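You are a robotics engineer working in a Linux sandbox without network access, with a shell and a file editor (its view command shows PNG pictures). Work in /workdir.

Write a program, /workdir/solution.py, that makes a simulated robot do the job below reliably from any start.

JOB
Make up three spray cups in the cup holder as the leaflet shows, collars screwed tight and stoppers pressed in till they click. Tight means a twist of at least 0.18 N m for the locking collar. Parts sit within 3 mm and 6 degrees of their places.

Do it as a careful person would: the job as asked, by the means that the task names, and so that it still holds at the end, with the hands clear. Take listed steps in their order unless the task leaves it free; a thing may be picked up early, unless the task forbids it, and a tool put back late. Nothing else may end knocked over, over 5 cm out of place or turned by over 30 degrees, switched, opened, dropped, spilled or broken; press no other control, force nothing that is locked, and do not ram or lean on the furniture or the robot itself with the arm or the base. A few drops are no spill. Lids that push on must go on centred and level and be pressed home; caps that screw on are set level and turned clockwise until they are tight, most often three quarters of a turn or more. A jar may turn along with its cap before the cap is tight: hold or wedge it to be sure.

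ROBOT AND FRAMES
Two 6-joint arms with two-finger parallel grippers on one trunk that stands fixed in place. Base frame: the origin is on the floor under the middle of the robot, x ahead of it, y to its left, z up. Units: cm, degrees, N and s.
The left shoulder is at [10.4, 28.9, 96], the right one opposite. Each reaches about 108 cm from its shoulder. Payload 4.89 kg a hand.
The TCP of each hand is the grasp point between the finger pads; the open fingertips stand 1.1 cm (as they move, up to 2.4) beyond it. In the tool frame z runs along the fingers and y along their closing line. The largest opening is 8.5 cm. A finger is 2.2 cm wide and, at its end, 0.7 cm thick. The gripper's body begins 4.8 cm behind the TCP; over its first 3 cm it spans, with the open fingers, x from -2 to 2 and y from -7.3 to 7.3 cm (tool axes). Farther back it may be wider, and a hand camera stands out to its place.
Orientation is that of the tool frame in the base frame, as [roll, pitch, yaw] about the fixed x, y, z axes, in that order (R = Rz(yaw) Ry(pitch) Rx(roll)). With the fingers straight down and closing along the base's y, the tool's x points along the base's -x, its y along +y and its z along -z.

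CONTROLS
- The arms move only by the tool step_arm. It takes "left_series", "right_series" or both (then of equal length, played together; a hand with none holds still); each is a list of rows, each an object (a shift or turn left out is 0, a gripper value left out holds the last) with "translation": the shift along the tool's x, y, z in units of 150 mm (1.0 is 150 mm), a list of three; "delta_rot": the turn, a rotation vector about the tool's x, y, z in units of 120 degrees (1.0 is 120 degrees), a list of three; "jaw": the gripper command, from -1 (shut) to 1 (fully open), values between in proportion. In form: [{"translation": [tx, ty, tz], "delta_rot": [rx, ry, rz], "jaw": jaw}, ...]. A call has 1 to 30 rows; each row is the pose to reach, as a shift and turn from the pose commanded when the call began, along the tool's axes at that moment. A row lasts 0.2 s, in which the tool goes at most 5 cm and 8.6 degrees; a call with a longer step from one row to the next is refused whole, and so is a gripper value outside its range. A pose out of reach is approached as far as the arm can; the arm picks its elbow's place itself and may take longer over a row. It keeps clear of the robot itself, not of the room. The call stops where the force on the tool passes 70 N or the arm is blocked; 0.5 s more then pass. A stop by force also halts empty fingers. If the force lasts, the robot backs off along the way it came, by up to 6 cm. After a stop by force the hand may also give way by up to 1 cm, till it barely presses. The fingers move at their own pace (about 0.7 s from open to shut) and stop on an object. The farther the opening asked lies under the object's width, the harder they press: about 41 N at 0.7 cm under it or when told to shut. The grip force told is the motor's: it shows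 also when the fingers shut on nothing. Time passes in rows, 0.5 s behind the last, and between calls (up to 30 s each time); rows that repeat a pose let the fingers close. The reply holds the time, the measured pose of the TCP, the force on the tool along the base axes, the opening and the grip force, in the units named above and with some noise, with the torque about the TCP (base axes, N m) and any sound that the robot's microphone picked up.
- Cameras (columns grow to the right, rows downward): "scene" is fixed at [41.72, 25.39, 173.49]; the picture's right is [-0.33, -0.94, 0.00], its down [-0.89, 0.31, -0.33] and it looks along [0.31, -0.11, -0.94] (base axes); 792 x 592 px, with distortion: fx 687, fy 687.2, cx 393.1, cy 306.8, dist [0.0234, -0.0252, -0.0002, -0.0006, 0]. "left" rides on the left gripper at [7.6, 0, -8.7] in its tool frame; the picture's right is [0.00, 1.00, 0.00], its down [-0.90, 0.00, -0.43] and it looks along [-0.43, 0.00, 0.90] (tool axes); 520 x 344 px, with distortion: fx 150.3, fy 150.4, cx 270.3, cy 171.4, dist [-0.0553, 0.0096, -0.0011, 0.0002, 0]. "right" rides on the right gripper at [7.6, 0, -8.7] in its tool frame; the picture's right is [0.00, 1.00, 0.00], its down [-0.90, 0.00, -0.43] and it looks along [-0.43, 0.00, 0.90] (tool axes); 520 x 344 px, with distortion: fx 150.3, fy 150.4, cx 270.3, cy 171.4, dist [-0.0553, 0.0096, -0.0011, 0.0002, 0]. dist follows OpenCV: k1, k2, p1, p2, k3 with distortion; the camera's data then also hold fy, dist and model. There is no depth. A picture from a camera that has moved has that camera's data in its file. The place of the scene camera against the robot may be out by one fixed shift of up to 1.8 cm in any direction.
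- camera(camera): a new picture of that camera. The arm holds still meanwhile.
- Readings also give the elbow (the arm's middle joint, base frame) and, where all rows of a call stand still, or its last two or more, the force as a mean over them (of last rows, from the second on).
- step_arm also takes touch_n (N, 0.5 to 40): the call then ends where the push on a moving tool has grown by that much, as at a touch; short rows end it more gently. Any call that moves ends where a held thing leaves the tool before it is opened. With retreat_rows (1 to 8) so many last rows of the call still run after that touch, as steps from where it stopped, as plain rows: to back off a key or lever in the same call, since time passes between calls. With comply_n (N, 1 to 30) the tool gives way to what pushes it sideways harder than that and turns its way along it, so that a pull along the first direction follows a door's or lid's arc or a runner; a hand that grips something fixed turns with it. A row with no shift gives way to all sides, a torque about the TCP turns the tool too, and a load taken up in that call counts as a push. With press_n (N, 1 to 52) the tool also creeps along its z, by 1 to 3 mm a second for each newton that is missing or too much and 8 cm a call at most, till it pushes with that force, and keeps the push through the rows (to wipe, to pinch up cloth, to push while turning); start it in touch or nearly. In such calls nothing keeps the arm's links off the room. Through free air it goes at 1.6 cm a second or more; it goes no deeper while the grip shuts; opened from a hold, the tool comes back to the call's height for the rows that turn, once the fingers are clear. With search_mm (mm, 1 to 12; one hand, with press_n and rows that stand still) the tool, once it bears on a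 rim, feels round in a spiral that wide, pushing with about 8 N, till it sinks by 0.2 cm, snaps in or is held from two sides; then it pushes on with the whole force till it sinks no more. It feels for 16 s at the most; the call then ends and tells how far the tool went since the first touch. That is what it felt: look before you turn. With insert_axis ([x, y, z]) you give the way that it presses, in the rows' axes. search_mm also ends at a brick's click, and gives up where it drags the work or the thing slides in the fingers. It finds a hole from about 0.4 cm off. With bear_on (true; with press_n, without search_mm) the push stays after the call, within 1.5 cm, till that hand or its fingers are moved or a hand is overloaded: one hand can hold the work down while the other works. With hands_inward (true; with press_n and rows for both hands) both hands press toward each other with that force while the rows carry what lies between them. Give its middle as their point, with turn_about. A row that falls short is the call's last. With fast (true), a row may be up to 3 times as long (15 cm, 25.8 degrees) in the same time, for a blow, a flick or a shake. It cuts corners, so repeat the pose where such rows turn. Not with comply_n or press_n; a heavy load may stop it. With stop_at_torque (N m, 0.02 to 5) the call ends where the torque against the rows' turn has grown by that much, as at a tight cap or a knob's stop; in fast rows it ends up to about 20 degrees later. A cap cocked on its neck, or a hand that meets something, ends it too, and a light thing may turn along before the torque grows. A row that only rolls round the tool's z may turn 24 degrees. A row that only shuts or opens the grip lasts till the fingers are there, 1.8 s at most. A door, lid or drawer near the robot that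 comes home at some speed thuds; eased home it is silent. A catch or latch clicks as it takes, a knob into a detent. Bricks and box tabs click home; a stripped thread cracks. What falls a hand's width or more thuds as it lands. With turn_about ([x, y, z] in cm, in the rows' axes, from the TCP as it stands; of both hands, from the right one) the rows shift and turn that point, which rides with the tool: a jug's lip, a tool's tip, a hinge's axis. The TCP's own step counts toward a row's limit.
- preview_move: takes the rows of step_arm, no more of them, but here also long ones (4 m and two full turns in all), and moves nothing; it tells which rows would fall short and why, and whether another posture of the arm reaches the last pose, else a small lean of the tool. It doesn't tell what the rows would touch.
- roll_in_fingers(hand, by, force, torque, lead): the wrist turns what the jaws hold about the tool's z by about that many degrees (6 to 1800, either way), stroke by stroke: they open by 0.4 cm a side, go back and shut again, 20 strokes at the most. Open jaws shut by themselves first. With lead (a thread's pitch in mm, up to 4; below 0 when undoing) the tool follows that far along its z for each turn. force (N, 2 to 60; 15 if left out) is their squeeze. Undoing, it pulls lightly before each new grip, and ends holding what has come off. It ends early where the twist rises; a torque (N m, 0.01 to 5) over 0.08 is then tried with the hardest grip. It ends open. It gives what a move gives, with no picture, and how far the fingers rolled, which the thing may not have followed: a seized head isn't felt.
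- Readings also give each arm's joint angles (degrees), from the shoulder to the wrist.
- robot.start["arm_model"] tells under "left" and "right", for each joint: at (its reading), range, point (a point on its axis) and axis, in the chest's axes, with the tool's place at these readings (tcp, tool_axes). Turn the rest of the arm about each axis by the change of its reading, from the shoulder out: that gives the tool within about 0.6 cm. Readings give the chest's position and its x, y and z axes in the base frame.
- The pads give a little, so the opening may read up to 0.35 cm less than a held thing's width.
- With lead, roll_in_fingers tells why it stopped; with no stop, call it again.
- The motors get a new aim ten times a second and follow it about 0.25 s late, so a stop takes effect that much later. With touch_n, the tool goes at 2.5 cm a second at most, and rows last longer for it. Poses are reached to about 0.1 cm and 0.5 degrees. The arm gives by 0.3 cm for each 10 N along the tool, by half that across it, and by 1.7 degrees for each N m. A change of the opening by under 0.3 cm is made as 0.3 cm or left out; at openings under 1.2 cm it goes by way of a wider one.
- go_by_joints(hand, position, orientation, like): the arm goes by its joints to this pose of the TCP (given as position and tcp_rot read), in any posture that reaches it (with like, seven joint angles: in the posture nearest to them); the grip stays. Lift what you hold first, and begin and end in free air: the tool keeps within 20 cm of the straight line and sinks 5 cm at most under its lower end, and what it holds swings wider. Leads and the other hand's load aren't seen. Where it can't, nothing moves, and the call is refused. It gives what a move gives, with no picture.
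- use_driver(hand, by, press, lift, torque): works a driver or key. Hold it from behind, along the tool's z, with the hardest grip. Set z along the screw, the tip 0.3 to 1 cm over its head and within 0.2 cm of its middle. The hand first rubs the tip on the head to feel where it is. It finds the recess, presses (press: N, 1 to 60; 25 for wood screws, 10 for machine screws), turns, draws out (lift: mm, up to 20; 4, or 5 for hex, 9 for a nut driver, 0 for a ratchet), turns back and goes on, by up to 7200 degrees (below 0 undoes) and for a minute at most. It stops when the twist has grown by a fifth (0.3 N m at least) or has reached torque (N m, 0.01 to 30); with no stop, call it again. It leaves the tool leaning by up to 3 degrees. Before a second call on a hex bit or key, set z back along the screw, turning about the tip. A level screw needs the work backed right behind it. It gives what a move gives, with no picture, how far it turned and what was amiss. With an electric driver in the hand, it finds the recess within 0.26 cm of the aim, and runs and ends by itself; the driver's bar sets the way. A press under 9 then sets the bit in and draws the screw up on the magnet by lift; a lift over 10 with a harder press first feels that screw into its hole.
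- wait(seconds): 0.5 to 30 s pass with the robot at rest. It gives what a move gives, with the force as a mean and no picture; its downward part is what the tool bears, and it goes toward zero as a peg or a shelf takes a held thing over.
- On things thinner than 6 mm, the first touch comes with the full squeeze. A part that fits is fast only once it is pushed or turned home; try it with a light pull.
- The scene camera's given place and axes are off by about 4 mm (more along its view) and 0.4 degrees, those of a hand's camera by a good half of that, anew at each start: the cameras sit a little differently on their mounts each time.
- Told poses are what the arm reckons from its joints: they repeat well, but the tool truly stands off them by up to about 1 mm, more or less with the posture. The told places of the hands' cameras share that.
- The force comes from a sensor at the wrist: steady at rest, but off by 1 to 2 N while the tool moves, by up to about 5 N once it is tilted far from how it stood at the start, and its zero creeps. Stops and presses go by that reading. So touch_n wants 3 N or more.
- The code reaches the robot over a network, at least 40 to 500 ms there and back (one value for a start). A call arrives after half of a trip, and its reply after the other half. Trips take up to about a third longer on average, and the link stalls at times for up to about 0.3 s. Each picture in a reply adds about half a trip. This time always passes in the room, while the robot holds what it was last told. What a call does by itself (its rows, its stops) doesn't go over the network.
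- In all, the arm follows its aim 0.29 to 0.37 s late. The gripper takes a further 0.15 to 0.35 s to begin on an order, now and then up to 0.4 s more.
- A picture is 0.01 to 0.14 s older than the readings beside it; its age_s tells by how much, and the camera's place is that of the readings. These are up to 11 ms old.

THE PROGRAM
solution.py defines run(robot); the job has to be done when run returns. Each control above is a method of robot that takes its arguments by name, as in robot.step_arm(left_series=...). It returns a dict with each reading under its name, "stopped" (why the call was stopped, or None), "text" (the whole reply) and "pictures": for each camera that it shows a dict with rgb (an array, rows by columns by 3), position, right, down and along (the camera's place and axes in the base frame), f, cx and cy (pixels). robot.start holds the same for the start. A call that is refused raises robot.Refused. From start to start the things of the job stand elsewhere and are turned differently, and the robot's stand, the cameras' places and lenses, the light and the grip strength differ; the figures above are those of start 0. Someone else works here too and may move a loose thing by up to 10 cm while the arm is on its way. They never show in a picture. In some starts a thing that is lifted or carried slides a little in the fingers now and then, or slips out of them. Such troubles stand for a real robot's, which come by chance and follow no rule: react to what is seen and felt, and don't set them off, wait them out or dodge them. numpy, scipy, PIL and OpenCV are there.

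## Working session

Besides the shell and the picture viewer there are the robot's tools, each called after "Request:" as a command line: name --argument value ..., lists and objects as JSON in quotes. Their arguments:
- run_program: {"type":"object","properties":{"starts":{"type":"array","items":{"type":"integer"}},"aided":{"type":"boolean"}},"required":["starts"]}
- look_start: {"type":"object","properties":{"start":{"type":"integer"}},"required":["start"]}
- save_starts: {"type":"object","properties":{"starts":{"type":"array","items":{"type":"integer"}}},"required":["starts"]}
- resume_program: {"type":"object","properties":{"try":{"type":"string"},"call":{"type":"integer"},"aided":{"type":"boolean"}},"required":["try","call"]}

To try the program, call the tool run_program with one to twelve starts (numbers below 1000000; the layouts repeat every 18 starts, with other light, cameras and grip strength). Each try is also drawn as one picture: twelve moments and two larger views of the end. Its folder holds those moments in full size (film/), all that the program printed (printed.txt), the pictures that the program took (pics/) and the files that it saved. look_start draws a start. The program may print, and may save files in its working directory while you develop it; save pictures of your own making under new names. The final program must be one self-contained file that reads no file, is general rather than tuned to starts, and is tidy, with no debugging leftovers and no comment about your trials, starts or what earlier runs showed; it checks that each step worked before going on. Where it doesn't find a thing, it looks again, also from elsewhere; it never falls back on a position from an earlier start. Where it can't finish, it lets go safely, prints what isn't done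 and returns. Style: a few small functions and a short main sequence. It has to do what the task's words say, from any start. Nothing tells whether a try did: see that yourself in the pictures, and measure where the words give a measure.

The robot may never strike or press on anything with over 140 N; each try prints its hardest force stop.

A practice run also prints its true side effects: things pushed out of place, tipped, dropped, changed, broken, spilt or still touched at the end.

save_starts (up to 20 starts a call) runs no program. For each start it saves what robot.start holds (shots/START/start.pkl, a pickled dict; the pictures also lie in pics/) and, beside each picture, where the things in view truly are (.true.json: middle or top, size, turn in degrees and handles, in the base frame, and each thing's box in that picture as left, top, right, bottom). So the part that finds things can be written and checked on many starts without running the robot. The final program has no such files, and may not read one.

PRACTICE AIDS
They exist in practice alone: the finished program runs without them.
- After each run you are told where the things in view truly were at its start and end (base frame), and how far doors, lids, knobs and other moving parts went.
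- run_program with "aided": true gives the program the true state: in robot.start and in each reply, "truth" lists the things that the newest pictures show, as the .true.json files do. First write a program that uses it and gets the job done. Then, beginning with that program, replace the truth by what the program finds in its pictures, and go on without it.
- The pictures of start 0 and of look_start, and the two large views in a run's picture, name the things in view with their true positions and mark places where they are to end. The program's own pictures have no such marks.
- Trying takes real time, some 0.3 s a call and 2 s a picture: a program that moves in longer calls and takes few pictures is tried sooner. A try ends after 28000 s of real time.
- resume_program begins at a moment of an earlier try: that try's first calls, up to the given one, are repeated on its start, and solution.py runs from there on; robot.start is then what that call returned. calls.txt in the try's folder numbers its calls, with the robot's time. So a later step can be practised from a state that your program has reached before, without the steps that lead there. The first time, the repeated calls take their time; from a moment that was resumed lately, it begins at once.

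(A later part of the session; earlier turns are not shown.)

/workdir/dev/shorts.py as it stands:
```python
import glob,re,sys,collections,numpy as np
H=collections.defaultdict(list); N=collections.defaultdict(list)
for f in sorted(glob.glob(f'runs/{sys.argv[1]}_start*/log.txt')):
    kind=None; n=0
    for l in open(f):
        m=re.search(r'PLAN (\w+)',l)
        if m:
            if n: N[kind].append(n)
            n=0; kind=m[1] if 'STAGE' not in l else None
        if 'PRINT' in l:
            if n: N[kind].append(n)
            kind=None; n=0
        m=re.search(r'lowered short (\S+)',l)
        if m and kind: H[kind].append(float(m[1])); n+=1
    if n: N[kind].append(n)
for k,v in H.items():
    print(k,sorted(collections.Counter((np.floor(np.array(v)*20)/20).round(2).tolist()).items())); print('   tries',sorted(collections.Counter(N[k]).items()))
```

Request:
run_program --starts '[272,266,251,119,270,301,302,303,304,305,306,307]' --aided true

```text
start 272: the program ran to its end; ended at 2236 s after 968 calls; force stops 0; side effects: none; picture: runs/028_start272/film.png
truly, at the start (base frame, cm): outer cup middle [52.9, 41.7, 76.3], turned 92.0 degrees; cup liner middle [71.9, 42.1, 78.6], turned 91.0 degrees; strainer lid middle [57.7, -15.7, 77.0], turned -90.0 degrees; outer cup middle [61.8, 30.5, 78.8], turned -88.0 degrees; cup liner middle [72.4, 31.3, 78.6], turned -173.0 degrees; strainer lid middle [58.4, -26.3, 77.0], turned -146.0 degrees; outer cup middle [59.5, 21.7, 78.8], turned 126.0 degrees; cup liner middle [71.2, 24.5, 78.6], turned 95.0 degrees; strainer lid middle [56.3, -36.4, 77.0], turned -122.0 degrees; locking collar middle [66.3, -15.7, 76.0], turned -90.0 degrees; spout stopper middle [73.3, -15.7, 76.4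], turned -90.0 degrees; locking collar middle [66.3, -24.5, 76.0], turned -90.0 degrees; spout stopper middle [73.3, -24.5, 76.4], turned -90.0 degrees; locking collar middle [66.3, -33.3, 76.0], turned -90.0 degrees; spout stopper middle [74.2, -39.4, 74.9], turned -175.0 degrees; cup board middle [66.0, 30.7, 74.6], turned -88.0 degrees
truly, at the end (base frame, cm): outer cup middle [67.9, 12.7, 78.6], turned -25.0 degrees; cup liner middle [67.9, -4.9, 78.9], turned -85.0 degrees; strainer lid middle [67.9, -4.8, 83.4], turned 147.0 degrees; outer cup middle [68.0, 3.9, 78.6], turned 72.0 degrees; cup liner middle [68.0, 3.9, 78.9], turned -20.0 degrees; strainer lid middle [68.0, 3.8, 83.4], turned 108.0 degrees; outer cup middle [68.0, -4.9, 78.6], turned -19.0 degrees; cup liner middle [67.9, 12.7, 78.9], turned -61.0 degrees; strainer lid middle [67.9, 12.7, 83.4], turned 155.0 degrees; locking collar middle [67.9, 12.7, 82.2], turned 146.0 degrees; spout stopper middle [67.9, 12.7, 85.6], turned -64.0 degrees; locking collar middle [68.0, -4.9, 82.2], turned -155.0 degrees; spout stopper middle [68.0, 3.8, 85.6], turned -79.0 degrees; locking collar middle [68.0, 3.9, 82.2], turned -116.0 degrees; spout stopper middle [67.9, -4.8, 85.6], turned 75.0 degrees; lid board middle [64.9, -24.5, 75.0], turned -90.0 degrees
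cup 1: a part is no longer where it was
cup 1: the cup is not in the fingers as it should be
cup 1: a part is no longer where it was
cup 2: a part is no longer where it was
cup 2: a part is no longer where it was
cup 2: a part is no longer where it was
cup 2: a part is no longer where it was
cup 2: a part is no longer where it was
cup 2: a part is no longer where it was
cup 2: a part is no longer where it was
lid 2: a part is no longer where it was
lid 1: a part is no longer where it was
collar 2: a part is no longer where it was

start 266: the program ran to its end; ended at 2273 s after 883 calls; force stops 0; side effects: none; picture: runs/028_start266/film.png
truly, at the start (base frame, cm): outer cup middle [67.4, 37.1, 78.8], turned 104.0 degrees; cup liner middle [78.4, 37.7, 78.6], turned -60.0 degrees; strainer lid middle [68.3, -20.0, 77.0], turned -93.0 degrees; outer cup middle [66.9, 28.2, 78.8], turned 100.0 degrees; cup liner middle [78.1, 27.0, 78.6], turned -90.0 degrees; strainer lid middle [67.9, -28.8, 77.0], turned -93.0 degrees; outer cup middle [69.0, 10.5, 76.3], turned 180.0 degrees; cup liner middle [78.1, 18.9, 78.6], turned -90.0 degrees; strainer lid middle [67.1, -40.7, 77.0], turned 38.0 degrees; locking collar middle [75.4, -21.1, 76.0], turned -89.0 degrees; spout stopper middle [79.8, -22.2, 76.1], turned 142.0 degrees; locking collar middle [76.5, -29.2, 76.0], turned -93.0 degrees; spout stopper middle [82.2, -24.9, 76.1], turned 110.0 degrees; locking collar middle [76.0, -38.0, 76.0], turned -93.0 degrees; spout stopper middle [83.0, -38.3, 76.4], turned -93.0 degrees; lid board middle [75.1, -29.1, 75.0], turned -93.0 degrees
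truly, at the end (base frame, cm): outer cup middle [78.0, -9.8, 78.6], turned -26.0 degrees; cup liner middle [78.0, 7.7, 78.9], turned 129.0 degrees; strainer lid middle [78.0, -1.1, 83.4], turned 155.0 degrees; outer cup middle [78.0, -1.1, 78.6], turned -50.0 degrees; cup liner middle [78.0, -1.1, 78.9], turned 113.0 degrees; strainer lid middle [78.0, 7.7, 83.4], turned 176.0 degrees; outer cup middle [78.0, 7.7, 78.6], turned 137.0 degrees; cup liner middle [78.1, -9.8, 78.9], turned 66.0 degrees; strainer lid middle [78.1, -9.8, 83.4], turned -64.0 degrees; locking collar middle [78.0, -9.8, 82.2], turned -172.0 degrees; spout stopper middle [78.0, 7.7, 85.6], turned 38.0 degrees; locking collar middle [78.0, -1.1, 82.2], turned 159.0 degrees; spout stopper middle [78.0, -1.1, 85.6], turned -149.0 degrees; locking collar middle [78.0, 7.7, 82.2], turned -134.0 degrees; spout stopper middle [78.1, -9.8, 85.6], turned -71.0 degrees; cup board middle [73.9, 27.0, 74.6], turned -90.0 degrees
cup 1: a part is no longer where it was
cup 1: a part is no longer where it was
cup 1: a part is no longer where it was
cup 2: a part is no longer where it was
cup 2: a part is no longer where it was
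cup 2: a part is no longer where it was
cup 2: a part is no longer where it was
cup 2: a part is no longer where it was
liner 1: a part is no longer where it was

start 251: the program ran to its end; ended at 1557 s after 620 calls; force stops 0; side effects: none; picture: runs/028_start251/film.png
truly, at the start (base frame, cm): outer cup middle [73.3, 41.9, 78.8], turned -10.0 degrees; cup liner middle [84.6, 41.0, 78.6], turned 85.0 degrees; strainer lid middle [72.6, -15.6, 77.0], turned -92.0 degrees; outer cup middle [81.7, 31.3, 78.8], turned -173.0 degrees; cup liner middle [89.4, 32.9, 77.4], turned 162.0 degrees; strainer lid middle [71.5, -25.1, 77.0], turned -33.0 degrees; outer cup middle [72.5, 23.4, 78.8], turned 82.0 degrees; cup liner middle [72.4, 31.5, 78.6], turned -5.0 degrees; strainer lid middle [72.1, -33.1, 77.0], turned -92.0 degrees; locking collar middle [81.2, -15.8, 76.0], turned -92.0 degrees; spout stopper middle [88.2, -16.0, 76.4], turned -92.0 degrees; locking collar middle [81.0, -24.6, 76.0], turned -92.0 degrees; spout stopper middle [88.0, -24.8, 76.4], turned -92.0 degrees; locking collar middle [80.7, -33.4, 76.0], turned -92.0 degrees; spout stopper middle [87.8, -39.8, 74.9], turned -144.0 degrees; cup board middle [78.9, 32.0, 74.6], turned -90.0 degrees
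truly, at the end (base frame, cm): outer cup middle [83.0, 3.9, 78.6], turned 168.0 degrees; cup liner middle [82.9, 3.9, 78.9], turned -85.0 degrees; strainer lid middle [83.0, -4.9, 83.4], turned 164.0 degrees; outer cup middle [83.0, -4.9, 78.6], turned 46.0 degrees; cup liner middle [82.9, 12.8, 78.9], turned -2.0 degrees; strainer lid middle [82.9, 12.8, 83.4], turned -126.0 degrees; outer cup middle [82.9, 12.8, 78.6], turned -10.0 degrees; cup liner middle [83.0, -4.9, 78.9], turned -157.0 degrees; strainer lid middle [82.9, 3.9, 83.4], turned 176.0 degrees; locking collar middle [83.0, -4.9, 82.2], turned 176.0 degrees; spout stopper middle [82.9, 3.9, 85.6], turned -79.0 degrees; locking collar middle [83.0, 3.9, 82.2], turned 163.0 degrees; spout stopper middle [82.9, 12.8, 85.6], turned -61.0 degrees; locking collar middle [82.9, 12.8, 82.2], turned 166.0 degrees; spout stopper middle [83.0, -4.9, 85.6], turned 30.0 degrees; lid board middle [79.6, -24.6, 75.0], turned -92.0 degrees
cup 1: a part is no longer where it was

start 119: the program ran to its end; ended at 1449 s after 602 calls; force stops 0; side effects: none; picture: runs/028_start119/film.png
truly, at the start (base frame, cm): outer cup middle [60.8, 38.9, 78.8], turned -154.0 degrees; cup liner middle [68.7, 36.7, 78.6], turned 162.0 degrees; strainer lid middle [62.7, -20.7, 77.0], turned -90.0 degrees; outer cup middle [65.4, 22.9, 78.8], turned -64.0 degrees; cup liner middle [76.9, 26.1, 78.6], turned 73.0 degrees; strainer lid middle [62.7, -29.5, 77.0], turned -90.0 degrees; outer cup middle [64.0, 12.7, 77.6], turned 89.0 degrees; cup liner middle [82.1, 20.3, 76.1], turned 98.0 degrees; strainer lid middle [62.7, -38.3, 77.0], turned -90.0 degrees; locking collar middle [72.2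, -19.4, 76.0], turned -4.0 degrees; spout stopper middle [78.3, -20.7, 76.4], turned -90.0 degrees; locking collar middle [71.3, -29.5, 76.0], turned -90.0 degrees; spout stopper middle [77.0, -31.5, 76.1], turned -163.0 degrees; locking collar middle [70.8, -39.4, 76.0], turned 1.0 degrees; spout stopper middle [76.6, -39.7, 76.1], turned -175.0 degrees; lid board middle [69.9, -29.5, 75.0], turned -90.0 degrees
truly, at the end (base frame, cm): outer cup middle [73.0, 7.7, 78.6], turned 5.0 degrees; cup liner middle [73.0, -1.0, 78.9], turned -150.0 degrees; strainer lid middle [73.0, -9.8, 83.4], turned 156.0 degrees; outer cup middle [73.0, -1.0, 78.6], turned 114.0 degrees; cup liner middle [73.0, -9.7, 78.9], turned -84.0 degrees; strainer lid middle [73.0, -1.1, 83.4], turned 165.0 degrees; outer cup middle [73.0, -9.8, 78.6], turned -47.0 degrees; cup liner middle [73.0, 7.8, 78.9], turned -140.0 degrees; strainer lid middle [72.9, 7.8, 83.4], turned -178.0 degrees; locking collar middle [73.0, -9.8, 82.2], turned -98.0 degrees; spout stopper middle [72.9, 7.8, 85.6], turned -71.0 degrees; locking collar middle [73.0, -1.0, 82.2], turned -145.0 degrees; spout stopper middle [73.0, -9.8, 85.6], turned -61.0 degrees; locking collar middle [73.0, 7.7, 82.2], turned -68.0 degrees; spout stopper middle [73.0, -1.1, 85.6], turned -59.0 degrees; cup board middle [68.9, 27.0, 74.6], turned -90.0 degrees
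liner 2: stopped in row 6 (left hand): the held thing left the tool; the commanded pose is now the measured one

start 270: the program ran to its end; ended at 1670 s after 689 calls; force stops 0; side effects: none; picture: runs/028_start270/film.png
truly, at the start (base frame, cm): outer cup middle [74.8, 45.2, 78.8], turned -90.0 degrees; cup liner middle [83.2, 45.1, 78.6], turned -90.0 degrees; strainer lid middle [72.7, -10.7, 77.0], turned -90.0 degrees; outer cup middle [71.1, 37.5, 78.8], turned 26.0 degrees; cup liner middle [83.2, 37.0, 78.6], turned -90.0 degrees; strainer lid middle [72.7, -19.5, 77.0], turned -90.0 degrees; outer cup middle [73.5, 25.3, 78.8], turned 21.0 degrees; cup liner middle [85.8, 26.6, 78.6], turned 65.0 degrees; strainer lid middle [69.5, -28.7, 77.0], turned -21.0 degrees; locking collar middle [81.3, -10.7, 76.0], turned -90.0 degrees; spout stopper middle [88.0, -8.7, 76.1], turned 167.0 degrees; locking collar middle [81.3, -19.5, 76.0], turned -90.0 degrees; spout stopper middle [88.3, -19.5, 76.4], turned -90.0 degrees; locking collar middle [79.4, -27.9, 76.0], turned 180.0 degrees; spout stopper middle [88.3, -28.3, 76.4], turned -90.0 degrees; cup board middle [79.0, 37.1, 74.6], turned -90.0 degrees
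truly, at the end (base frame, cm): outer cup middle [82.9, 17.7, 78.6], turned 134.0 degrees; cup liner middle [82.9, 8.9, 78.9], turned 59.0 degrees; strainer lid middle [82.9, 17.7, 83.4], turned 162.0 degrees; outer cup middle [82.9, 8.9, 78.6], turned 165.0 degrees; cup liner middle [82.9, 17.7, 78.9], turned 94.0 degrees; strainer lid middle [82.9, 8.9, 83.4], turned 167.0 degrees; outer cup middle [83.0, 0.2, 78.6], turned -121.0 degrees; cup liner middle [83.0, 0.3, 78.9], turned -99.0 degrees; strainer lid middle [83.0, 0.2, 83.4], turned -123.0 degrees; locking collar middle [83.0, 0.2, 82.2], turned 179.0 degrees; spout stopper middle [83.0, 0.2, 85.6], turned -55.0 degrees; locking collar middle [82.9, 8.9, 82.2], turned 157.0 degrees; spout stopper middle [82.9, 17.7, 85.6], turned -57.0 degrees; locking collar middle [82.9, 17.7, 82.2], turned 72.0 degrees; spout stopper middle [82.9, 8.9, 85.6], turned -68.0 degrees; cup board middle [79.0, 37.1, 74.6], turned -90.0 degrees
cup 3: the part slipped out
stopper 1: the hand met something at the stopper
stopper 1: the hand met something at the stopper
stopper 1: the hand met something at the stopper

start 301: the program ran to its end; ended at 1376 s after 595 calls; force stops 0; side effects: none; picture: runs/028_start301/film.png
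truly, at the start (base frame, cm): outer cup middle [59.6, 43.9, 76.3], turned 4.0 degrees; cup liner middle [72.1, 34.1, 78.6], turned 153.0 degrees; strainer lid middle [57.7, -20.7, 77.0], turned -90.0 degrees; outer cup middle [58.7, 26.9, 78.8], turned 163.0 degrees; cup liner middle [70.5, 26.8, 78.6], turned 173.0 degrees; strainer lid middle [59.5, -28.9, 77.0], turned -90.0 degrees; outer cup middle [56.5, 19.5, 78.8], turned -79.0 degrees; cup liner middle [75.6, 18.3, 77.3], turned 98.0 degrees; strainer lid middle [58.1, -40.4, 77.0], turned -160.0 degrees; locking collar middle [67.5, -19.6, 76.0], turned 16.0 degrees; spout stopper middle [73.3, -20.7, 76.4], turned -90.0 degrees; locking collar middle [66.3, -29.5, 76.0], turned -90.0 degrees; spout stopper middle [73.3, -29.5, 76.4], turned -90.0 degrees; locking collar middle [66.6, -41.2, 76.0], turned -62.0 degrees; spout stopper middle [77.7, -32.6, 74.9], turned -21.0 degrees; cup board middle [63.9, 27.0, 74.6], turned -90.0 degrees
truly, at the end (base frame, cm): outer cup middle [68.0, 7.8, 78.6], turned 65.0 degrees; cup liner middle [67.9, -9.7, 78.9], turned -65.0 degrees; strainer lid middle [68.0, -9.7, 83.4], turned 146.0 degrees; outer cup middle [67.9, -9.7, 78.6], turned -44.0 degrees; cup liner middle [67.9, -0.9, 78.9], turned 14.0 degrees; strainer lid middle [68.0, -0.9, 83.4], turned 169.0 degrees; outer cup middle [68.0, -0.9, 78.6], turned 110.0 degrees; cup liner middle [68.0, 7.8, 78.9], turned -38.0 degrees; strainer lid middle [68.0, 7.8, 83.4], turned 117.0 degrees; locking collar middle [68.0, 7.8, 82.2], turned -15.0 degrees; spout stopper middle [68.0, 7.8, 85.6], turned -67.0 degrees; locking collar middle [68.0, -0.9, 82.2], turned -156.0 degrees; spout stopper middle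 [68.0, -0.9, 85.6], turned -61.0 degrees; locking collar middle [67.9, -9.7, 82.2], turned -115.0 degrees; spout stopper middle [68.0, -9.7, 85.6], turned -22.0 degrees; cup board middle [63.9, 27.0, 74.6], turned -90.0 degrees
collar 3: the collar is not in the fingers as it should be

start 302: the program ran to its end; ended at 1260 s after 523 calls; force stops 0; side effects: none; picture: runs/028_start302/film.png
truly, at the start (base frame, cm): outer cup middle [67.4, 37.1, 78.8], turned 104.0 degrees; cup liner middle [78.4, 37.7, 78.6], turned -60.0 degrees; strainer lid middle [68.3, -20.0, 77.0], turned -93.0 degrees; outer cup middle [66.9, 28.2, 78.8], turned 100.0 degrees; cup liner middle [78.1, 27.0, 78.6], turned -90.0 degrees; strainer lid middle [67.9, -28.8, 77.0], turned -93.0 degrees; outer cup middle [69.0, 10.5, 76.3], turned 180.0 degrees; cup liner middle [78.1, 18.9, 78.6], turned -90.0 degrees; strainer lid middle [67.1, -40.7, 77.0], turned 38.0 degrees; locking collar middle [75.4, -21.1, 76.0], turned -89.0 degrees; spout stopper middle [79.8, -22.2, 76.1], turned 142.0 degrees; locking collar middle [76.5, -29.2, 76.0], turned -93.0 degrees; spout stopper middle [82.2, -24.9, 76.1], turned 110.0 degrees; locking collar middle [76.0, -38.0, 76.0], turned -93.0 degrees; spout stopper middle [83.0, -38.3, 76.4], turned -93.0 degrees; cup board middle [73.9, 27.0, 74.6], turned -90.0 degrees
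truly, at the end (base frame, cm): outer cup middle [78.0, -1.0, 78.6], turned -87.0 degrees; cup liner middle [78.0, -9.8, 78.9], turned 152.0 degrees; strainer lid middle [77.9, -9.8, 83.4], turned 148.0 degrees; outer cup middle [78.0, -9.7, 78.6], turned -72.0 degrees; cup liner middle [78.0, 7.6, 78.9], turned 111.0 degrees; strainer lid middle [78.0, 7.7, 83.4], turned 177.0 degrees; outer cup middle [78.0, 7.7, 78.6], turned 135.0 degrees; cup liner middle [78.0, -1.0, 78.9], turned 164.0 degrees; strainer lid middle [78.0, -0.9, 83.4], turned -53.0 degrees; locking collar middle [78.0, -9.7, 82.2], turned -169.0 degrees; spout stopper middle [78.0, -0.9, 85.6], turned -25.0 degrees; locking collar middle [78.0, -1.0, 82.2], turned 142.0 degrees; spout stopper middle [77.9, -9.8, 85.6], turned -174.0 degrees; locking collar middle [78.0, 7.7, 82.2], turned -123.0 degrees; spout stopper middle [78.0, 7.7, 85.6], turned -52.0 degrees; cup board middle [73.9, 27.0, 74.6], turned -90.0 degrees

start 303: the program ran to its end; ended at 1254 s after 564 calls; force stops 0; side effects: none; picture: runs/028_start303/film.png
truly, at the start (base frame, cm): outer cup middle [62.3, 35.5, 78.8], turned 86.0 degrees; cup liner middle [74.4, 37.6, 78.6], turned 127.0 degrees; strainer lid middle [62.7, -20.7, 77.0], turned -90.0 degrees; outer cup middle [65.6, 26.6, 78.8], turned -94.0 degrees; cup liner middle [74.0, 26.0, 78.6], turned -94.0 degrees; strainer lid middle [62.7, -29.5, 77.0], turned -90.0 degrees; outer cup middle [65.0, 18.6, 78.8], turned -94.0 degrees; cup liner middle [72.2, 17.8, 78.6], turned -169.0 degrees; strainer lid middle [63.8, -40.3, 77.0], turned 8.0 degrees; locking collar middle [71.3, -20.7, 76.0], turned -90.0 degrees;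 spout stopper middle [78.3, -20.7, 76.4], turned -90.0 degrees; locking collar middle [71.3, -29.5, 76.0], turned -90.0 degrees; spout stopper middle [78.3, -29.5, 76.4], turned -90.0 degrees; locking collar middle [71.3, -38.3, 76.0], turned -90.0 degrees; spout stopper middle [80.4, -37.9, 76.1], turned -4.0 degrees; cup board middle [69.8, 26.3, 74.6], turned -94.0 degrees
truly, at the end (base frame, cm): outer cup middle [72.9, -9.7, 78.6], turned -72.0 degrees; cup liner middle [72.9, -9.7, 78.9], turned -41.0 degrees; strainer lid middle [72.9, -9.7, 83.4], turned 165.0 degrees; outer cup middle [73.0, -0.9, 78.6], turned 45.0 degrees; cup liner middle [73.0, -0.9, 78.9], turned 63.0 degrees; strainer lid middle [73.0, 7.8, 83.4], turned 175.0 degrees; outer cup middle [73.0, 7.8, 78.6], turned 136.0 degrees; cup liner middle [73.0, 7.8, 78.9], turned 35.0 degrees; strainer lid middle [73.0, -0.9, 83.4], turned -85.0 degrees; locking collar middle [73.0, -0.9, 82.2], turned 169.0 degrees; spout stopper middle [73.0, 7.8, 85.6], turned -75.0 degrees; locking collar middle [72.9, -9.7, 82.2], turned -161.0 degrees; spout stopper middle [73.0, -0.9, 85.6], turned -67.0 degrees; locking collar middle [73.0, 7.8, 82.2], turned -128.0 degrees; spout stopper middle [72.9, -9.7, 85.6], turned -23.0 degrees; lid board middle [69.9, -29.5, 75.0], turned -90.0 degrees
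lid 1: a part is no longer where it was

start 304: the program ran to its end; ended at 1295 s after 548 calls; force stops 0; side effects: none; picture: runs/028_start304/film.png
truly, at the start (base frame, cm): outer cup middle [69.2, 40.6, 78.8], turned -94.0 degrees; cup liner middle [77.6, 40.0, 78.6], turned -94.0 degrees; strainer lid middle [67.7, -15.7, 77.0], turned -90.0 degrees; outer cup middle [68.6, 32.6, 78.8], turned -94.0 degrees; cup liner middle [65.6, 17.7, 77.4], turned 78.0 degrees; strainer lid middle [67.7, -24.5, 77.0], turned -90.0 degrees; outer cup middle [68.1, 24.5, 78.8], turned -94.0 degrees; cup liner middle [79.5, 21.8, 78.6], turned 107.0 degrees; strainer lid middle [65.0, -35.0, 77.0], turned 154.0 degrees; locking collar middle [76.3, -15.7, 76.0], turned -90.0 degrees; spout stopper middle [83.3, -15.7, 76.4], turned -90.0 degrees; locking collar middle [76.3, -24.5, 76.0], turned -90.0 degrees; spout stopper middle [81.8, -23.2, 76.1], turned 86.0 degrees; locking collar middle [76.3, -33.3, 76.0], turned -90.0 degrees; spout stopper middle [83.3, -33.3, 76.4], turned -90.0 degrees; cup board middle [72.8, 32.2, 74.6], turned -94.0 degrees
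truly, at the end (base frame, cm): outer cup middle [78.0, 4.0, 78.6], turned 73.0 degrees; cup liner middle [77.9, 3.9, 78.9], turned 90.0 degrees; strainer lid middle [78.0, -4.9, 83.4], turned 155.0 degrees; outer cup middle [78.0, -4.9, 78.6], turned 89.0 degrees; cup liner middle [78.0, -4.9, 78.9], turned -46.0 degrees; strainer lid middle [78.0, 3.9, 83.4], turned 165.0 degrees; outer cup middle [77.9, 12.7, 78.6], turned 144.0 degrees; cup liner middle [77.9, 12.7, 78.9], turned -43.0 degrees; strainer lid middle [77.9, 12.7, 83.4], turned 62.0 degrees; locking collar middle [78.0, 4.0, 82.2], turned 173.0 degrees; spout stopper middle [77.9, 12.7, 85.6], turned -71.0 degrees; locking collar middle [78.0, -4.9, 82.2], turned -165.0 degrees; spout stopper middle [78.0, -4.9, 85.6], turned -79.0 degrees; locking collar middle [77.9, 12.7, 82.2], turned 159.0 degrees; spout stopper middle [78.0, 3.9, 85.6], turned -77.0 degrees; cup board middle [72.8, 32.2, 74.6], turned -94.0 degrees
cup 1: a part is no longer where it was

start 305: the program ran to its end; ended at 1324 s after 577 calls; force stops 0; side effects: none; picture: runs/028_start305/film.png
truly, at the start (base frame, cm): outer cup middle [73.3, 41.9, 78.8], turned -10.0 degrees; cup liner middle [84.6, 41.0, 78.6], turned 85.0 degrees; strainer lid middle [72.6, -15.6, 77.0], turned -92.0 degrees; outer cup middle [81.7, 31.3, 78.8], turned -173.0 degrees; cup liner middle [89.4, 32.9, 77.4], turned 162.0 degrees; strainer lid middle [71.5, -25.1, 77.0], turned -33.0 degrees; outer cup middle [72.5, 23.4, 78.8], turned 82.0 degrees; cup liner middle [72.4, 31.5, 78.6], turned -5.0 degrees; strainer lid middle [72.1, -33.1, 77.0], turned -92.0 degrees; locking collar middle [81.2, -15.8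, 76.0], turned -92.0 degrees; spout stopper middle [88.2, -16.0, 76.4], turned -92.0 degrees; locking collar middle [81.0, -24.6, 76.0], turned -92.0 degrees; spout stopper middle [88.0, -24.8, 76.4], turned -92.0 degrees; locking collar middle [80.7, -33.4, 76.0], turned -92.0 degrees; spout stopper middle [87.8, -39.8, 74.9], turned -144.0 degrees; cup board middle [78.9, 32.0, 74.6], turned -90.0 degrees
truly, at the end (base frame, cm): outer cup middle [83.0, 3.9, 78.6], turned 161.0 degrees; cup liner middle [82.9, 3.9, 78.9], turned -77.0 degrees; strainer lid middle [82.9, -4.8, 83.4], turned 163.0 degrees; outer cup middle [83.0, -4.8, 78.6], turned 33.0 degrees; cup liner middle [82.9, 12.8, 78.9], turned -3.0 degrees; strainer lid middle [82.9, 4.0, 83.4], turned -133.0 degrees; outer cup middle [83.0, 12.8, 78.6], turned -5.0 degrees; cup liner middle [82.9, -4.8, 78.9], turned -163.0 degrees; strainer lid middle [82.9, 12.9, 83.4], turned 175.0 degrees; locking collar middle [83.0, -4.8, 82.2], turned 176.0 degrees; spout stopper middle [82.9, 4.0, 85.6], turned -87.0 degrees; locking collar middle [83.0, 3.9, 82.2], turned 152.0 degrees; spout stopper middle [82.9, 12.9, 85.6], turned -70.0 degrees; locking collar middle [83.0, 12.8, 82.2], turned 148.0 degrees; spout stopper middle [82.9, -4.8, 85.6], turned 18.0 degrees; cup board middle [78.9, 32.0, 74.6], turned -90.0 degrees
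cup 2: a part is no longer where it was

start 306: the program ran to its end; ended at 816 s after 388 calls; force stops 0; side effects: none; picture: runs/028_start306/film.png
truly, at the start (base frame, cm): outer cup middle [74.8, 45.2, 78.8], turned -90.0 degrees; cup liner middle [83.2, 45.1, 78.6], turned -90.0 degrees; strainer lid middle [72.7, -10.7, 77.0], turned -90.0 degrees; outer cup middle [71.1, 37.5, 78.8], turned 26.0 degrees; cup liner middle [83.2, 37.0, 78.6], turned -90.0 degrees; strainer lid middle [72.7, -19.5, 77.0], turned -90.0 degrees; outer cup middle [73.5, 25.3, 78.8], turned 21.0 degrees; cup liner middle [85.8, 26.6, 78.6], turned 65.0 degrees; strainer lid middle [69.5, -28.7, 77.0], turned -21.0 degrees; locking collar middle [81.3, -10.7, 76.0], turned -90.0 degrees; spout stopper middle [88.0, -8.7, 76.1], turned 167.0 degrees; locking collar middle [81.3, -19.5, 76.0], turned -90.0 degrees; spout stopper middle [88.3, -19.5, 76.4], turned -90.0 degrees; locking collar middle [79.4, -27.9, 76.0], turned 180.0 degrees; spout stopper middle [88.3, -28.3, 76.4], turned -90.0 degrees; lid board middle [79.9, -19.5, 75.0], turned -90.0 degrees
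truly, at the end (base frame, cm): outer cup middle [74.8, 45.2, 78.8], turned -90.0 degrees; cup liner middle [83.2, 45.1, 78.6], turned -90.0 degrees; strainer lid middle [72.7, -10.7, 77.0], turned -90.0 degrees; outer cup middle [74.8, 34.1, 78.8], turned 27.0 degrees; cup liner middle [83.2, 37.0, 78.6], turned -90.0 degrees; strainer lid middle [72.7, -19.5, 77.0], turned -90.0 degrees; outer cup middle [83.0, 0.2, 78.6], turned 4.0 degrees; cup liner middle [85.8, 26.6, 78.6], turned 65.0 degrees; strainer lid middle [69.5, -28.7, 77.0], turned -21.0 degrees; locking collar middle [81.3, -10.7, 76.0], turned -90.0 degrees; spout stopper middle [88.0, -8.7, 76.1], turned 167.0 degrees; locking collar middle [81.3, -19.5, 76.0], turned -90.0 degrees; spout stopper middle [88.3, -19.5, 76.4], turned -90.0 degrees; locking collar middle [79.4, -27.9, 76.0], turned 180.0 degrees; spout stopper middle [88.3, -28.3, 76.4], turned -90.0 degrees; cup board middle [79.0, 37.1, 74.6], turned -90.0 degrees
cup 1: a part is no longer where it was
cup 1: a part is no longer where it was
cup 2: a part is no longer where it was
cup 2: a part is no longer where it was
cup 2: a part is no longer where it was
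cup 2: a part is no longer where it was
cup 2: a part is no longer where it was
cup 2: a part is no longer where it was
cup 2: a part is no longer where it was
cup 2: a part is no longer where it was
Not finished: cup 2 could not be put in place

start 307: the program ran to its end; ended at 1295 s after 590 calls; force stops 0; side effects: none; picture: runs/028_start307/film.png
truly, at the start (base frame, cm): outer cup middle [54.6, 44.3, 76.3], turned 85.0 degrees; cup liner middle [71.9, 48.7, 78.6], turned 83.0 degrees; strainer lid middle [62.7, -10.7, 77.0], turned -90.0 degrees; outer cup middle [64.7, 37.0, 78.8], turned -90.0 degrees; cup liner middle [60.8, 21.7, 77.4], turned 24.0 degrees; strainer lid middle [62.7, -19.5, 77.0], turned -90.0 degrees; outer cup middle [75.1, 37.5, 78.8], turned 139.0 degrees; cup liner middle [81.2, 34.0, 76.1], turned 114.0 degrees; strainer lid middle [60.7, -30.2, 77.0], turned -126.0 degrees; locking collar middle [71.3, -10.7, 76.0], turned -90.0 degrees; spout stopper middle [77.7, -15.3, 76.1], turned -60.0 degrees; locking collar middle [71.3, -19.5, 76.0], turned -90.0 degrees; spout stopper middle [78.3, -19.5, 76.4], turned -90.0 degrees; locking collar middle [69.4, -32.6, 75.8], turned -112.0 degrees; spout stopper middle [85.8, -30.5, 74.9], turned 151.0 degrees; cup board middle [68.9, 37.0, 74.6], turned -90.0 degrees
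truly, at the end (base frame, cm): outer cup middle [73.0, 17.8, 78.6], turned 51.0 degrees; cup liner middle [73.0, 0.3, 78.9], turned -93.0 degrees; strainer lid middle [73.0, 17.8, 83.4], turned 167.0 degrees; outer cup middle [73.0, 0.2, 78.6], turned 122.0 degrees; cup liner middle [73.0, 9.0, 78.9], turned -140.0 degrees; strainer lid middle [73.0, 0.3, 83.4], turned 152.0 degrees; outer cup middle [73.0, 9.1, 78.6], turned -47.0 degrees; cup liner middle [72.9, 17.8, 78.9], turned -62.0 degrees; strainer lid middle [73.1, 9.0, 83.4], turned 142.0 degrees; locking collar middle [73.0, 9.1, 82.2], turned 174.0 degrees; spout stopper middle [73.1, 9.0, 85.6], turned -167.0 degrees; locking collar middle [73.0, 0.2, 82.2], turned -161.0 degrees; spout stopper middle [73.0, 17.8, 85.6], turned -63.0 degrees; locking collar middle [73.0, 17.8, 82.2], turned -91.0 degrees; spout stopper middle [73.0, 0.3, 85.6], turned 101.0 degrees; lid board middle [69.9, -19.5, 75.0], turned -90.0 degrees
collar 1: a part is no longer where it was
```

```bash
cd /workdir && for s in 306 272 266; do echo == $s; grep "^#" runs/028_start$s/log.txt | grep -E "PLAN|FOUND|GHOST|UNSEEN|PRINT|STRAY" | cut -c1-150 | head -34; done; python dev/shorts.py 028
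```

```text
== 306
# t62 c48 FOUND cup:3 liner:3 lid:3 collar:3 stopper:3 sock 2 minmatch 0.41
# t97 c52 PLAN cup [73.61 25.31 78.86] 0 left lean 0 h 6 tw 0 cost 0.7 | tilt 0 roll 3 -> [82.99  0.21 78.6 ] tilt 0 roll 0 
# t103 c55 PRINT cup 1: a part is no longer where it was
# t139 c81 FOUND cup:3 liner:3 lid:3 collar:3 stopper:3 sock 3 minmatch 0.41
# t173 c85 PLAN cup [71.09 37.5  78.92] 0 left lean 0 h 6 tw 0 cost 0.8 | tilt 0 roll -29 -> [82.98  0.22 78.6 ] tilt 0 roll 0 
# t178 c88 PRINT cup 1: a part is no longer where it was
# t214 c115 FOUND cup:2 liner:3 lid:3 collar:3 stopper:3 sock 6 minmatch 0.38
# t254 c138 FOUND cup:3 liner:3 lid:3 collar:3 stopper:3 sock 7 minmatch 0.48
# t290 c142 PLAN cup [73.54 25.29 78.92] 1 left lean 0 h 6 tw 180 cost 0.8 | tilt 1 roll 3 -> [82.95  0.22 78.6 ] tilt 0 roll 0 
# t337 c165 PLAN cup [74.89 34.15 78.85] 0 left lean 0 h 6 tw 0 cost 0.4 | tilt 0 roll 3 -> [82.98  8.99 78.6 ] tilt 0 roll 46 
# t342 c168 PRINT cup 2: a part is no longer where it was
# t374 c193 FOUND cup:2 liner:3 lid:3 collar:3 stopper:3 sock 4 minmatch 0.47
# t406 c197 PLAN cup [74.82 45.22 78.83] 0 left lean 0 h 6 tw 0 cost 0.4 | tilt 0 roll -13 -> [82.99  8.98 78.6 ] tilt 0 roll 46 
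# t411 c200 PRINT cup 2: a part is no longer where it was
# t444 c224 FOUND cup:2 liner:3 lid:3 collar:3 stopper:3 sock 4 minmatch 0.46
# t477 c228 PLAN cup [74.84 34.13 78.9 ] 0 left lean 0 h 6 tw 0 cost 0.4 | tilt 0 roll -0 -> [82.97  8.98 78.6 ] tilt 0 roll 46 
# t482 c231 PRINT cup 2: a part is no longer where it was
# t512 c256 FOUND cup:2 liner:3 lid:3 collar:3 stopper:3 sock 5 minmatch 0.43
# t544 c260 PLAN cup [74.84 45.23 78.86] 0 left lean 0 h 6 tw 180 cost 0.4 | tilt 0 roll -17 -> [82.95  8.99 78.6 ] tilt 0 roll 46 
# t549 c263 PRINT cup 2: a part is no longer where it was
# t579 c287 FOUND cup:2 liner:3 lid:3 collar:3 stopper:3 sock 3 minmatch 0.4
# t610 c291 PLAN cup [74.84 45.19 78.87] 0 left lean 0 h 6 tw 0 cost 0.4 | tilt 0 roll -14 -> [82.97  8.99 78.6 ] tilt 0 roll 46 
# t615 c294 PRINT cup 2: a part is no longer where it was
# t647 c318 FOUND cup:2 liner:3 lid:3 collar:3 stopper:3 sock 3 minmatch 0.42
# t677 c322 PLAN cup [74.81 45.22 78.85] 0 left lean 0 h 6 tw 0 cost 0.4 | tilt 0 roll -14 -> [82.98  8.98 78.6 ] tilt 0 roll 46 
# t682 c325 PRINT cup 2: a part is no longer where it was
# t712 c349 FOUND cup:2 liner:3 lid:3 collar:3 stopper:3 sock 4 minmatch 0.48
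# t744 c353 PLAN cup [74.87 34.1  78.93] 0 left lean 0 h 6 tw 0 cost 0.4 | tilt 0 roll 4 -> [82.97  8.99 78.6 ] tilt 0 roll 46 
# t748 c356 PRINT cup 2: a part is no longer where it was
# t781 c380 FOUND cup:2 liner:3 lid:3 collar:3 stopper:3 sock 5 minmatch 0.43
# t810 c384 PLAN cup [74.82 45.22 78.8 ] 0 left lean 0 h 6 tw 180 cost 0.4 | tilt 0 roll -21 -> [82.97  8.99 78.6 ] tilt 0 roll 46 
# t814 c387 PRINT cup 2: a part is no longer where it was
# t814 c387 PRINT Not finished: cup 2 could not be put in place
== 272
# t64 c48 FOUND cup:3 liner:3 lid:3 collar:3 stopper:3 sock 2 minmatch 0.55
# t104 c52 PLAN cup [61.69 30.59 78.86] 0 left lean 0 h 6 tw 180 cost 0.1 | tilt 0 roll -1 -> [67.85 -4.75 78.6 ] tilt 0 roll 3 
# t109 c55 PRINT cup 1: a part is no longer where it was
# t180 c85 FOUND cup:3 liner:3 lid:3 collar:3 stopper:3 sock 1 minmatch 0.48
# t216 c89 PLAN cup [61.75 30.58 78.85] 0 left lean 0 h 6 tw 180 cost 0.1 | tilt 0 roll -4 -> [67.86 -4.74 78.6 ] tilt 0 roll 3 
# t227 c95 PRINT cup 1: the cup is not in the fingers as it should be
# t301 c127 FOUND cup:3 liner:3 lid:3 collar:3 stopper:3 sock 1 minmatch 0.5
# t336 c131 PLAN cup [66.01 37.86 78.84] 0 left lean 0 h 6 tw 0 cost 0.1 | tilt 0 roll -1 -> [67.83 -4.74 78.6 ] tilt 0 roll 3 
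# t340 c134 PRINT cup 1: a part is no longer where it was
# t412 c164 FOUND cup:3 liner:3 lid:3 collar:3 stopper:3 sock 1 minmatch 0.46
# t447 c168 PLAN cup [59.46 21.78 78.83] 0 left lean 0 h 6 tw 180 cost 0.0 | tilt 0 roll -2 -> [67.83 -4.74 78.6 ] tilt 0 roll 3 
# t488 c191 PLAN cup [66.   37.87 78.84] 0 left lean 0 h 6 tw 0 cost 0.2 | tilt 0 roll 3 -> [67.83  4.05 78.6 ] tilt 0 roll 39 
# t492 c194 PRINT cup 2: a part is no longer where it was
# t522 c218 FOUND cup:2 liner:3 lid:3 collar:3 stopper:3 sock 1 minmatch 0.49
# t562 c222 PLAN cup [66.01 37.88 78.83] 0 left lean 0 h 6 tw 0 cost 0.2 | tilt 0 roll 1 -> [67.84  4.04 78.6 ] tilt 0 roll 39 
# t567 c225 PRINT cup 2: a part is no longer where it was
# t600 c250 FOUND cup:2 liner:3 lid:3 collar:3 stopper:3 sock 1 minmatch 0.49
# t634 c254 PLAN cup [66.02 37.88 78.82] 0 left lean 0 h 6 tw 180 cost 0.2 | tilt 0 roll -5 -> [67.82  4.06 78.6 ] tilt 0 roll 39 
# t639 c257 PRINT cup 2: a part is no longer where it was
# t665 c281 FOUND cup:2 liner:3 lid:3 collar:3 stopper:3 sock 1 minmatch 0.48
# t698 c285 PLAN cup [66.02 37.86 78.82] 0 left lean 0 h 6 tw 0 cost 0.2 | tilt 0 roll -2 -> [67.84  4.05 78.6 ] tilt 0 roll 39 
# t703 c288 PRINT cup 2: a part is no longer where it was
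# t734 c312 FOUND cup:2 liner:3 lid:3 collar:3 stopper:3 sock 2 minmatch 0.49
# t768 c316 PLAN cup [66.   37.88 78.83] 0 left lean 0 h 6 tw 180 cost 0.2 | tilt 0 roll -4 -> [67.85  4.05 78.6 ] tilt 0 roll 39 
# t772 c319 PRINT cup 2: a part is no longer where it was
# t800 c343 FOUND cup:2 liner:3 lid:3 collar:3 stopper:3 sock 1 minmatch 0.47
# t831 c347 PLAN cup [66.01 37.88 78.83] 0 left lean 0 h 6 tw 180 cost 0.2 | tilt 0 roll 4 -> [67.84  4.03 78.6 ] tilt 0 roll 39 
# t835 c350 PRINT cup 2: a part is no longer where it was
# t862 c374 FOUND cup:2 liner:3 lid:3 collar:3 stopper:3 sock 1 minmatch 0.48
# t894 c378 PLAN cup [66.01 37.88 78.85] 0 left lean 0 h 6 tw 0 cost 0.2 | tilt 0 roll 0 -> [67.83  4.04 78.6 ] tilt 0 roll 39 
# t899 c381 PRINT cup 2: a part is no longer where it was
# t926 c405 FOUND cup:2 liner:3 lid:3 collar:3 stopper:3 sock 1 minmatch 0.49
# t958 c409 PLAN cup [66.01 37.88 78.83] 0 left lean 15 h 6.1 tw 180 cost 1.8 | tilt 15 roll 3 -> [67.82  4.06 78.6 ] tilt 15 roll 44 
# t994 c429 PLAN cup [52.72 41.74 76.31] 87 left lean 87 h 3.8 tw 180 cost 3.8 | tilt 0 roll 13 -> [57.43 12.   76.33] tilt 0 roll -17 STAGE
== 266
# t75 c48 FOUND cup:3 liner:3 lid:3 collar:3 stopper:3 sock 9 minmatch 0.48
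# t113 c52 PLAN cup [66.8  28.15 78.79] 0 left lean 0 h 6 tw 0 cost 0.9 | tilt 0 roll -2 -> [77.85 -9.84 78.6 ] tilt 0 roll 3 
# t120 c55 PRINT cup 1: a part is no longer where it was
# t188 c85 FOUND cup:3 liner:3 lid:3 collar:3 stopper:3 sock 5 minmatch 0.45
# t223 c89 PLAN cup [67.27 37.08 78.74] 0 left lean 0 h 6 tw 0 cost 1.0 | tilt 0 roll -3 -> [77.85 -9.84 78.6 ] tilt 0 roll 3 
# t230 c92 PRINT cup 1: a part is no longer where it was
# t294 c122 FOUND cup:3 liner:3 lid:3 collar:3 stopper:3 sock 2 minmatch 0.44
# t327 c126 PLAN cup [66.82 28.13 78.85] 0 left lean 0 h 6 tw 180 cost 0.9 | tilt 0 roll -1 -> [77.84 -9.86 78.6 ] tilt 0 roll 3 
# t334 c129 PRINT cup 1: a part is no longer where it was
# t400 c159 FOUND cup:3 liner:3 lid:3 collar:3 stopper:3 sock 5 minmatch 0.44
# t435 c163 PLAN cup [67.24 37.11 78.7 ] 0 left lean 15 h 6.1 tw 0 cost 1.7 | tilt 15 roll 30 -> [77.87 -9.85 78.6 ] tilt 15 roll 3 
# t489 c186 PLAN cup [66.83 28.17 78.87] 0 left lean 0 h 6 tw 0 cost 0.3 | tilt 0 roll -1 -> [77.84 -1.03 78.6 ] tilt 0 roll 38 
# t495 c189 PRINT cup 2: a part is no longer where it was
# t557 c217 FOUND cup:2 liner:3 lid:3 collar:3 stopper:3 sock 5 minmatch 0.44
# t588 c221 PLAN cup [66.83 28.14 78.85] 0 left lean 0 h 6 tw 180 cost 0.3 | tilt 0 roll 0 -> [77.88 -1.06 78.6 ] tilt 0 roll 38 
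# t593 c224 PRINT cup 2: a part is no longer where it was
# t660 c252 FOUND cup:2 liner:3 lid:3 collar:3 stopper:3 sock 4 minmatch 0.44
# t691 c256 PLAN cup [66.82 28.16 78.85] 0 left lean 0 h 6 tw 180 cost 0.3 | tilt 0 roll -3 -> [77.84 -1.03 78.6 ] tilt 0 roll 38 
# t698 c259 PRINT cup 2: a part is no longer where it was
# t769 c287 FOUND cup:2 liner:3 lid:3 collar:3 stopper:3 sock 3 minmatch 0.44
# t800 c291 PLAN cup [66.82 28.16 78.86] 0 left lean 0 h 6 tw 180 cost 0.3 | tilt 0 roll -4 -> [77.84 -1.05 78.6 ] tilt 0 roll 38 
# t806 c294 PRINT cup 2: a part is no longer where it was
# t874 c322 FOUND cup:2 liner:3 lid:3 collar:3 stopper:3 sock 5 minmatch 0.45
# t905 c326 PLAN cup [66.82 28.15 78.88] 0 left lean 0 h 6 tw 180 cost 0.3 | tilt 0 roll 3 -> [77.87 -1.04 78.6 ] tilt 0 roll 38 
# t911 c329 PRINT cup 2: a part is no longer where it was
# t977 c357 FOUND cup:2 liner:3 lid:3 collar:3 stopper:3 sock 4 minmatch 0.45
# t1006 c361 PLAN cup [66.83 28.15 78.86] 0 left lean 15 h 6.1 tw 0 cost 1.6 | tilt 15 roll -1 -> [77.86 -1.07 78.6 ] tilt 15 roll 9 
# t1056 c384 PLAN cup [68.99 10.4  76.26] 87 left lean 55 h 6.3 tw 0 cost 6.1 | tilt 34 roll 55 -> [77.85  7.71 78.6 ] tilt 55 roll -5 
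# t1108 c410 PLAN liner [78.3  37.65 78.58] 0 left lean 15 h 6 tw 0 cost 1.7 | tilt 15 roll 13 -> [77.83 -9.93 78.9 ] tilt 15 roll 13 
# t1115 c413 PRINT liner 1: a part is no longer where it was
# t1184 c444 FOUND cup:0 liner:3 lid:3 collar:3 stopper:3 sock 4 minmatch 0.5
# t1214 c447 PLAN liner [78.07 18.85 78.58] 0 left lean 15 h 6 tw 0 cost 1.9 | tilt 15 roll -56 -> [77.82 -9.92 78.9 ] tilt 15 roll 13 
# t1263 c470 PLAN liner [78.02 26.96 78.61] 0 left lean 0 h 6 tw 180 cost 0.4 | tilt 0 roll 4 -> [77.85 -1.14 78.9 ] tilt 0 roll 18 
# t1308 c492 PLAN liner [78.29 37.64 78.62] 0 left lean 0 h 6 tw 180 cost 0.1 | tilt 0 roll 4 -> [77.9   7.78 78.9 ] tilt 0 roll 24 
cup [(-0.05, 1), (0.0, 13), (0.05, 12), (0.1, 7)]
   tries [(1, 33)]
liner [(-0.35, 1), (-0.3, 14), (-0.25, 10), (-0.2, 8)]
   tries [(1, 33)]
lid [(0.0, 4), (0.05, 10), (0.1, 15), (0.15, 3), (0.2, 1), (0.65, 1), (0.7, 1)]
   tries [(1, 32), (3, 1)]
collar [(-0.05, 4), (0.0, 8), (0.05, 7), (0.1, 2), (0.15, 1), (0.25, 1), (0.3, 1), (0.35, 5), (0.4, 1), (0.45, 1), (0.5, 2), (0.6, 1), (0.7, 4), (0.75, 7), (0.8, 9), (0.85, 6), (0.9, 1)]
   tries [(1, 21), (2, 1), (3, 6), (4, 5)]
stopper [(-0.1, 1), (-0.05, 3), (0.0, 7), (0.05, 7), (0.1, 8), (0.15, 2), (0.2, 4), (0.25, 1), (0.65, 2), (0.7, 1), (0.75, 2), (0.85, 5), (0.9, 6), (0.95, 8), (1.0, 1)]
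   tries [(1, 27), (3, 3), (4, 1), (6, 1), (12, 1)]
```

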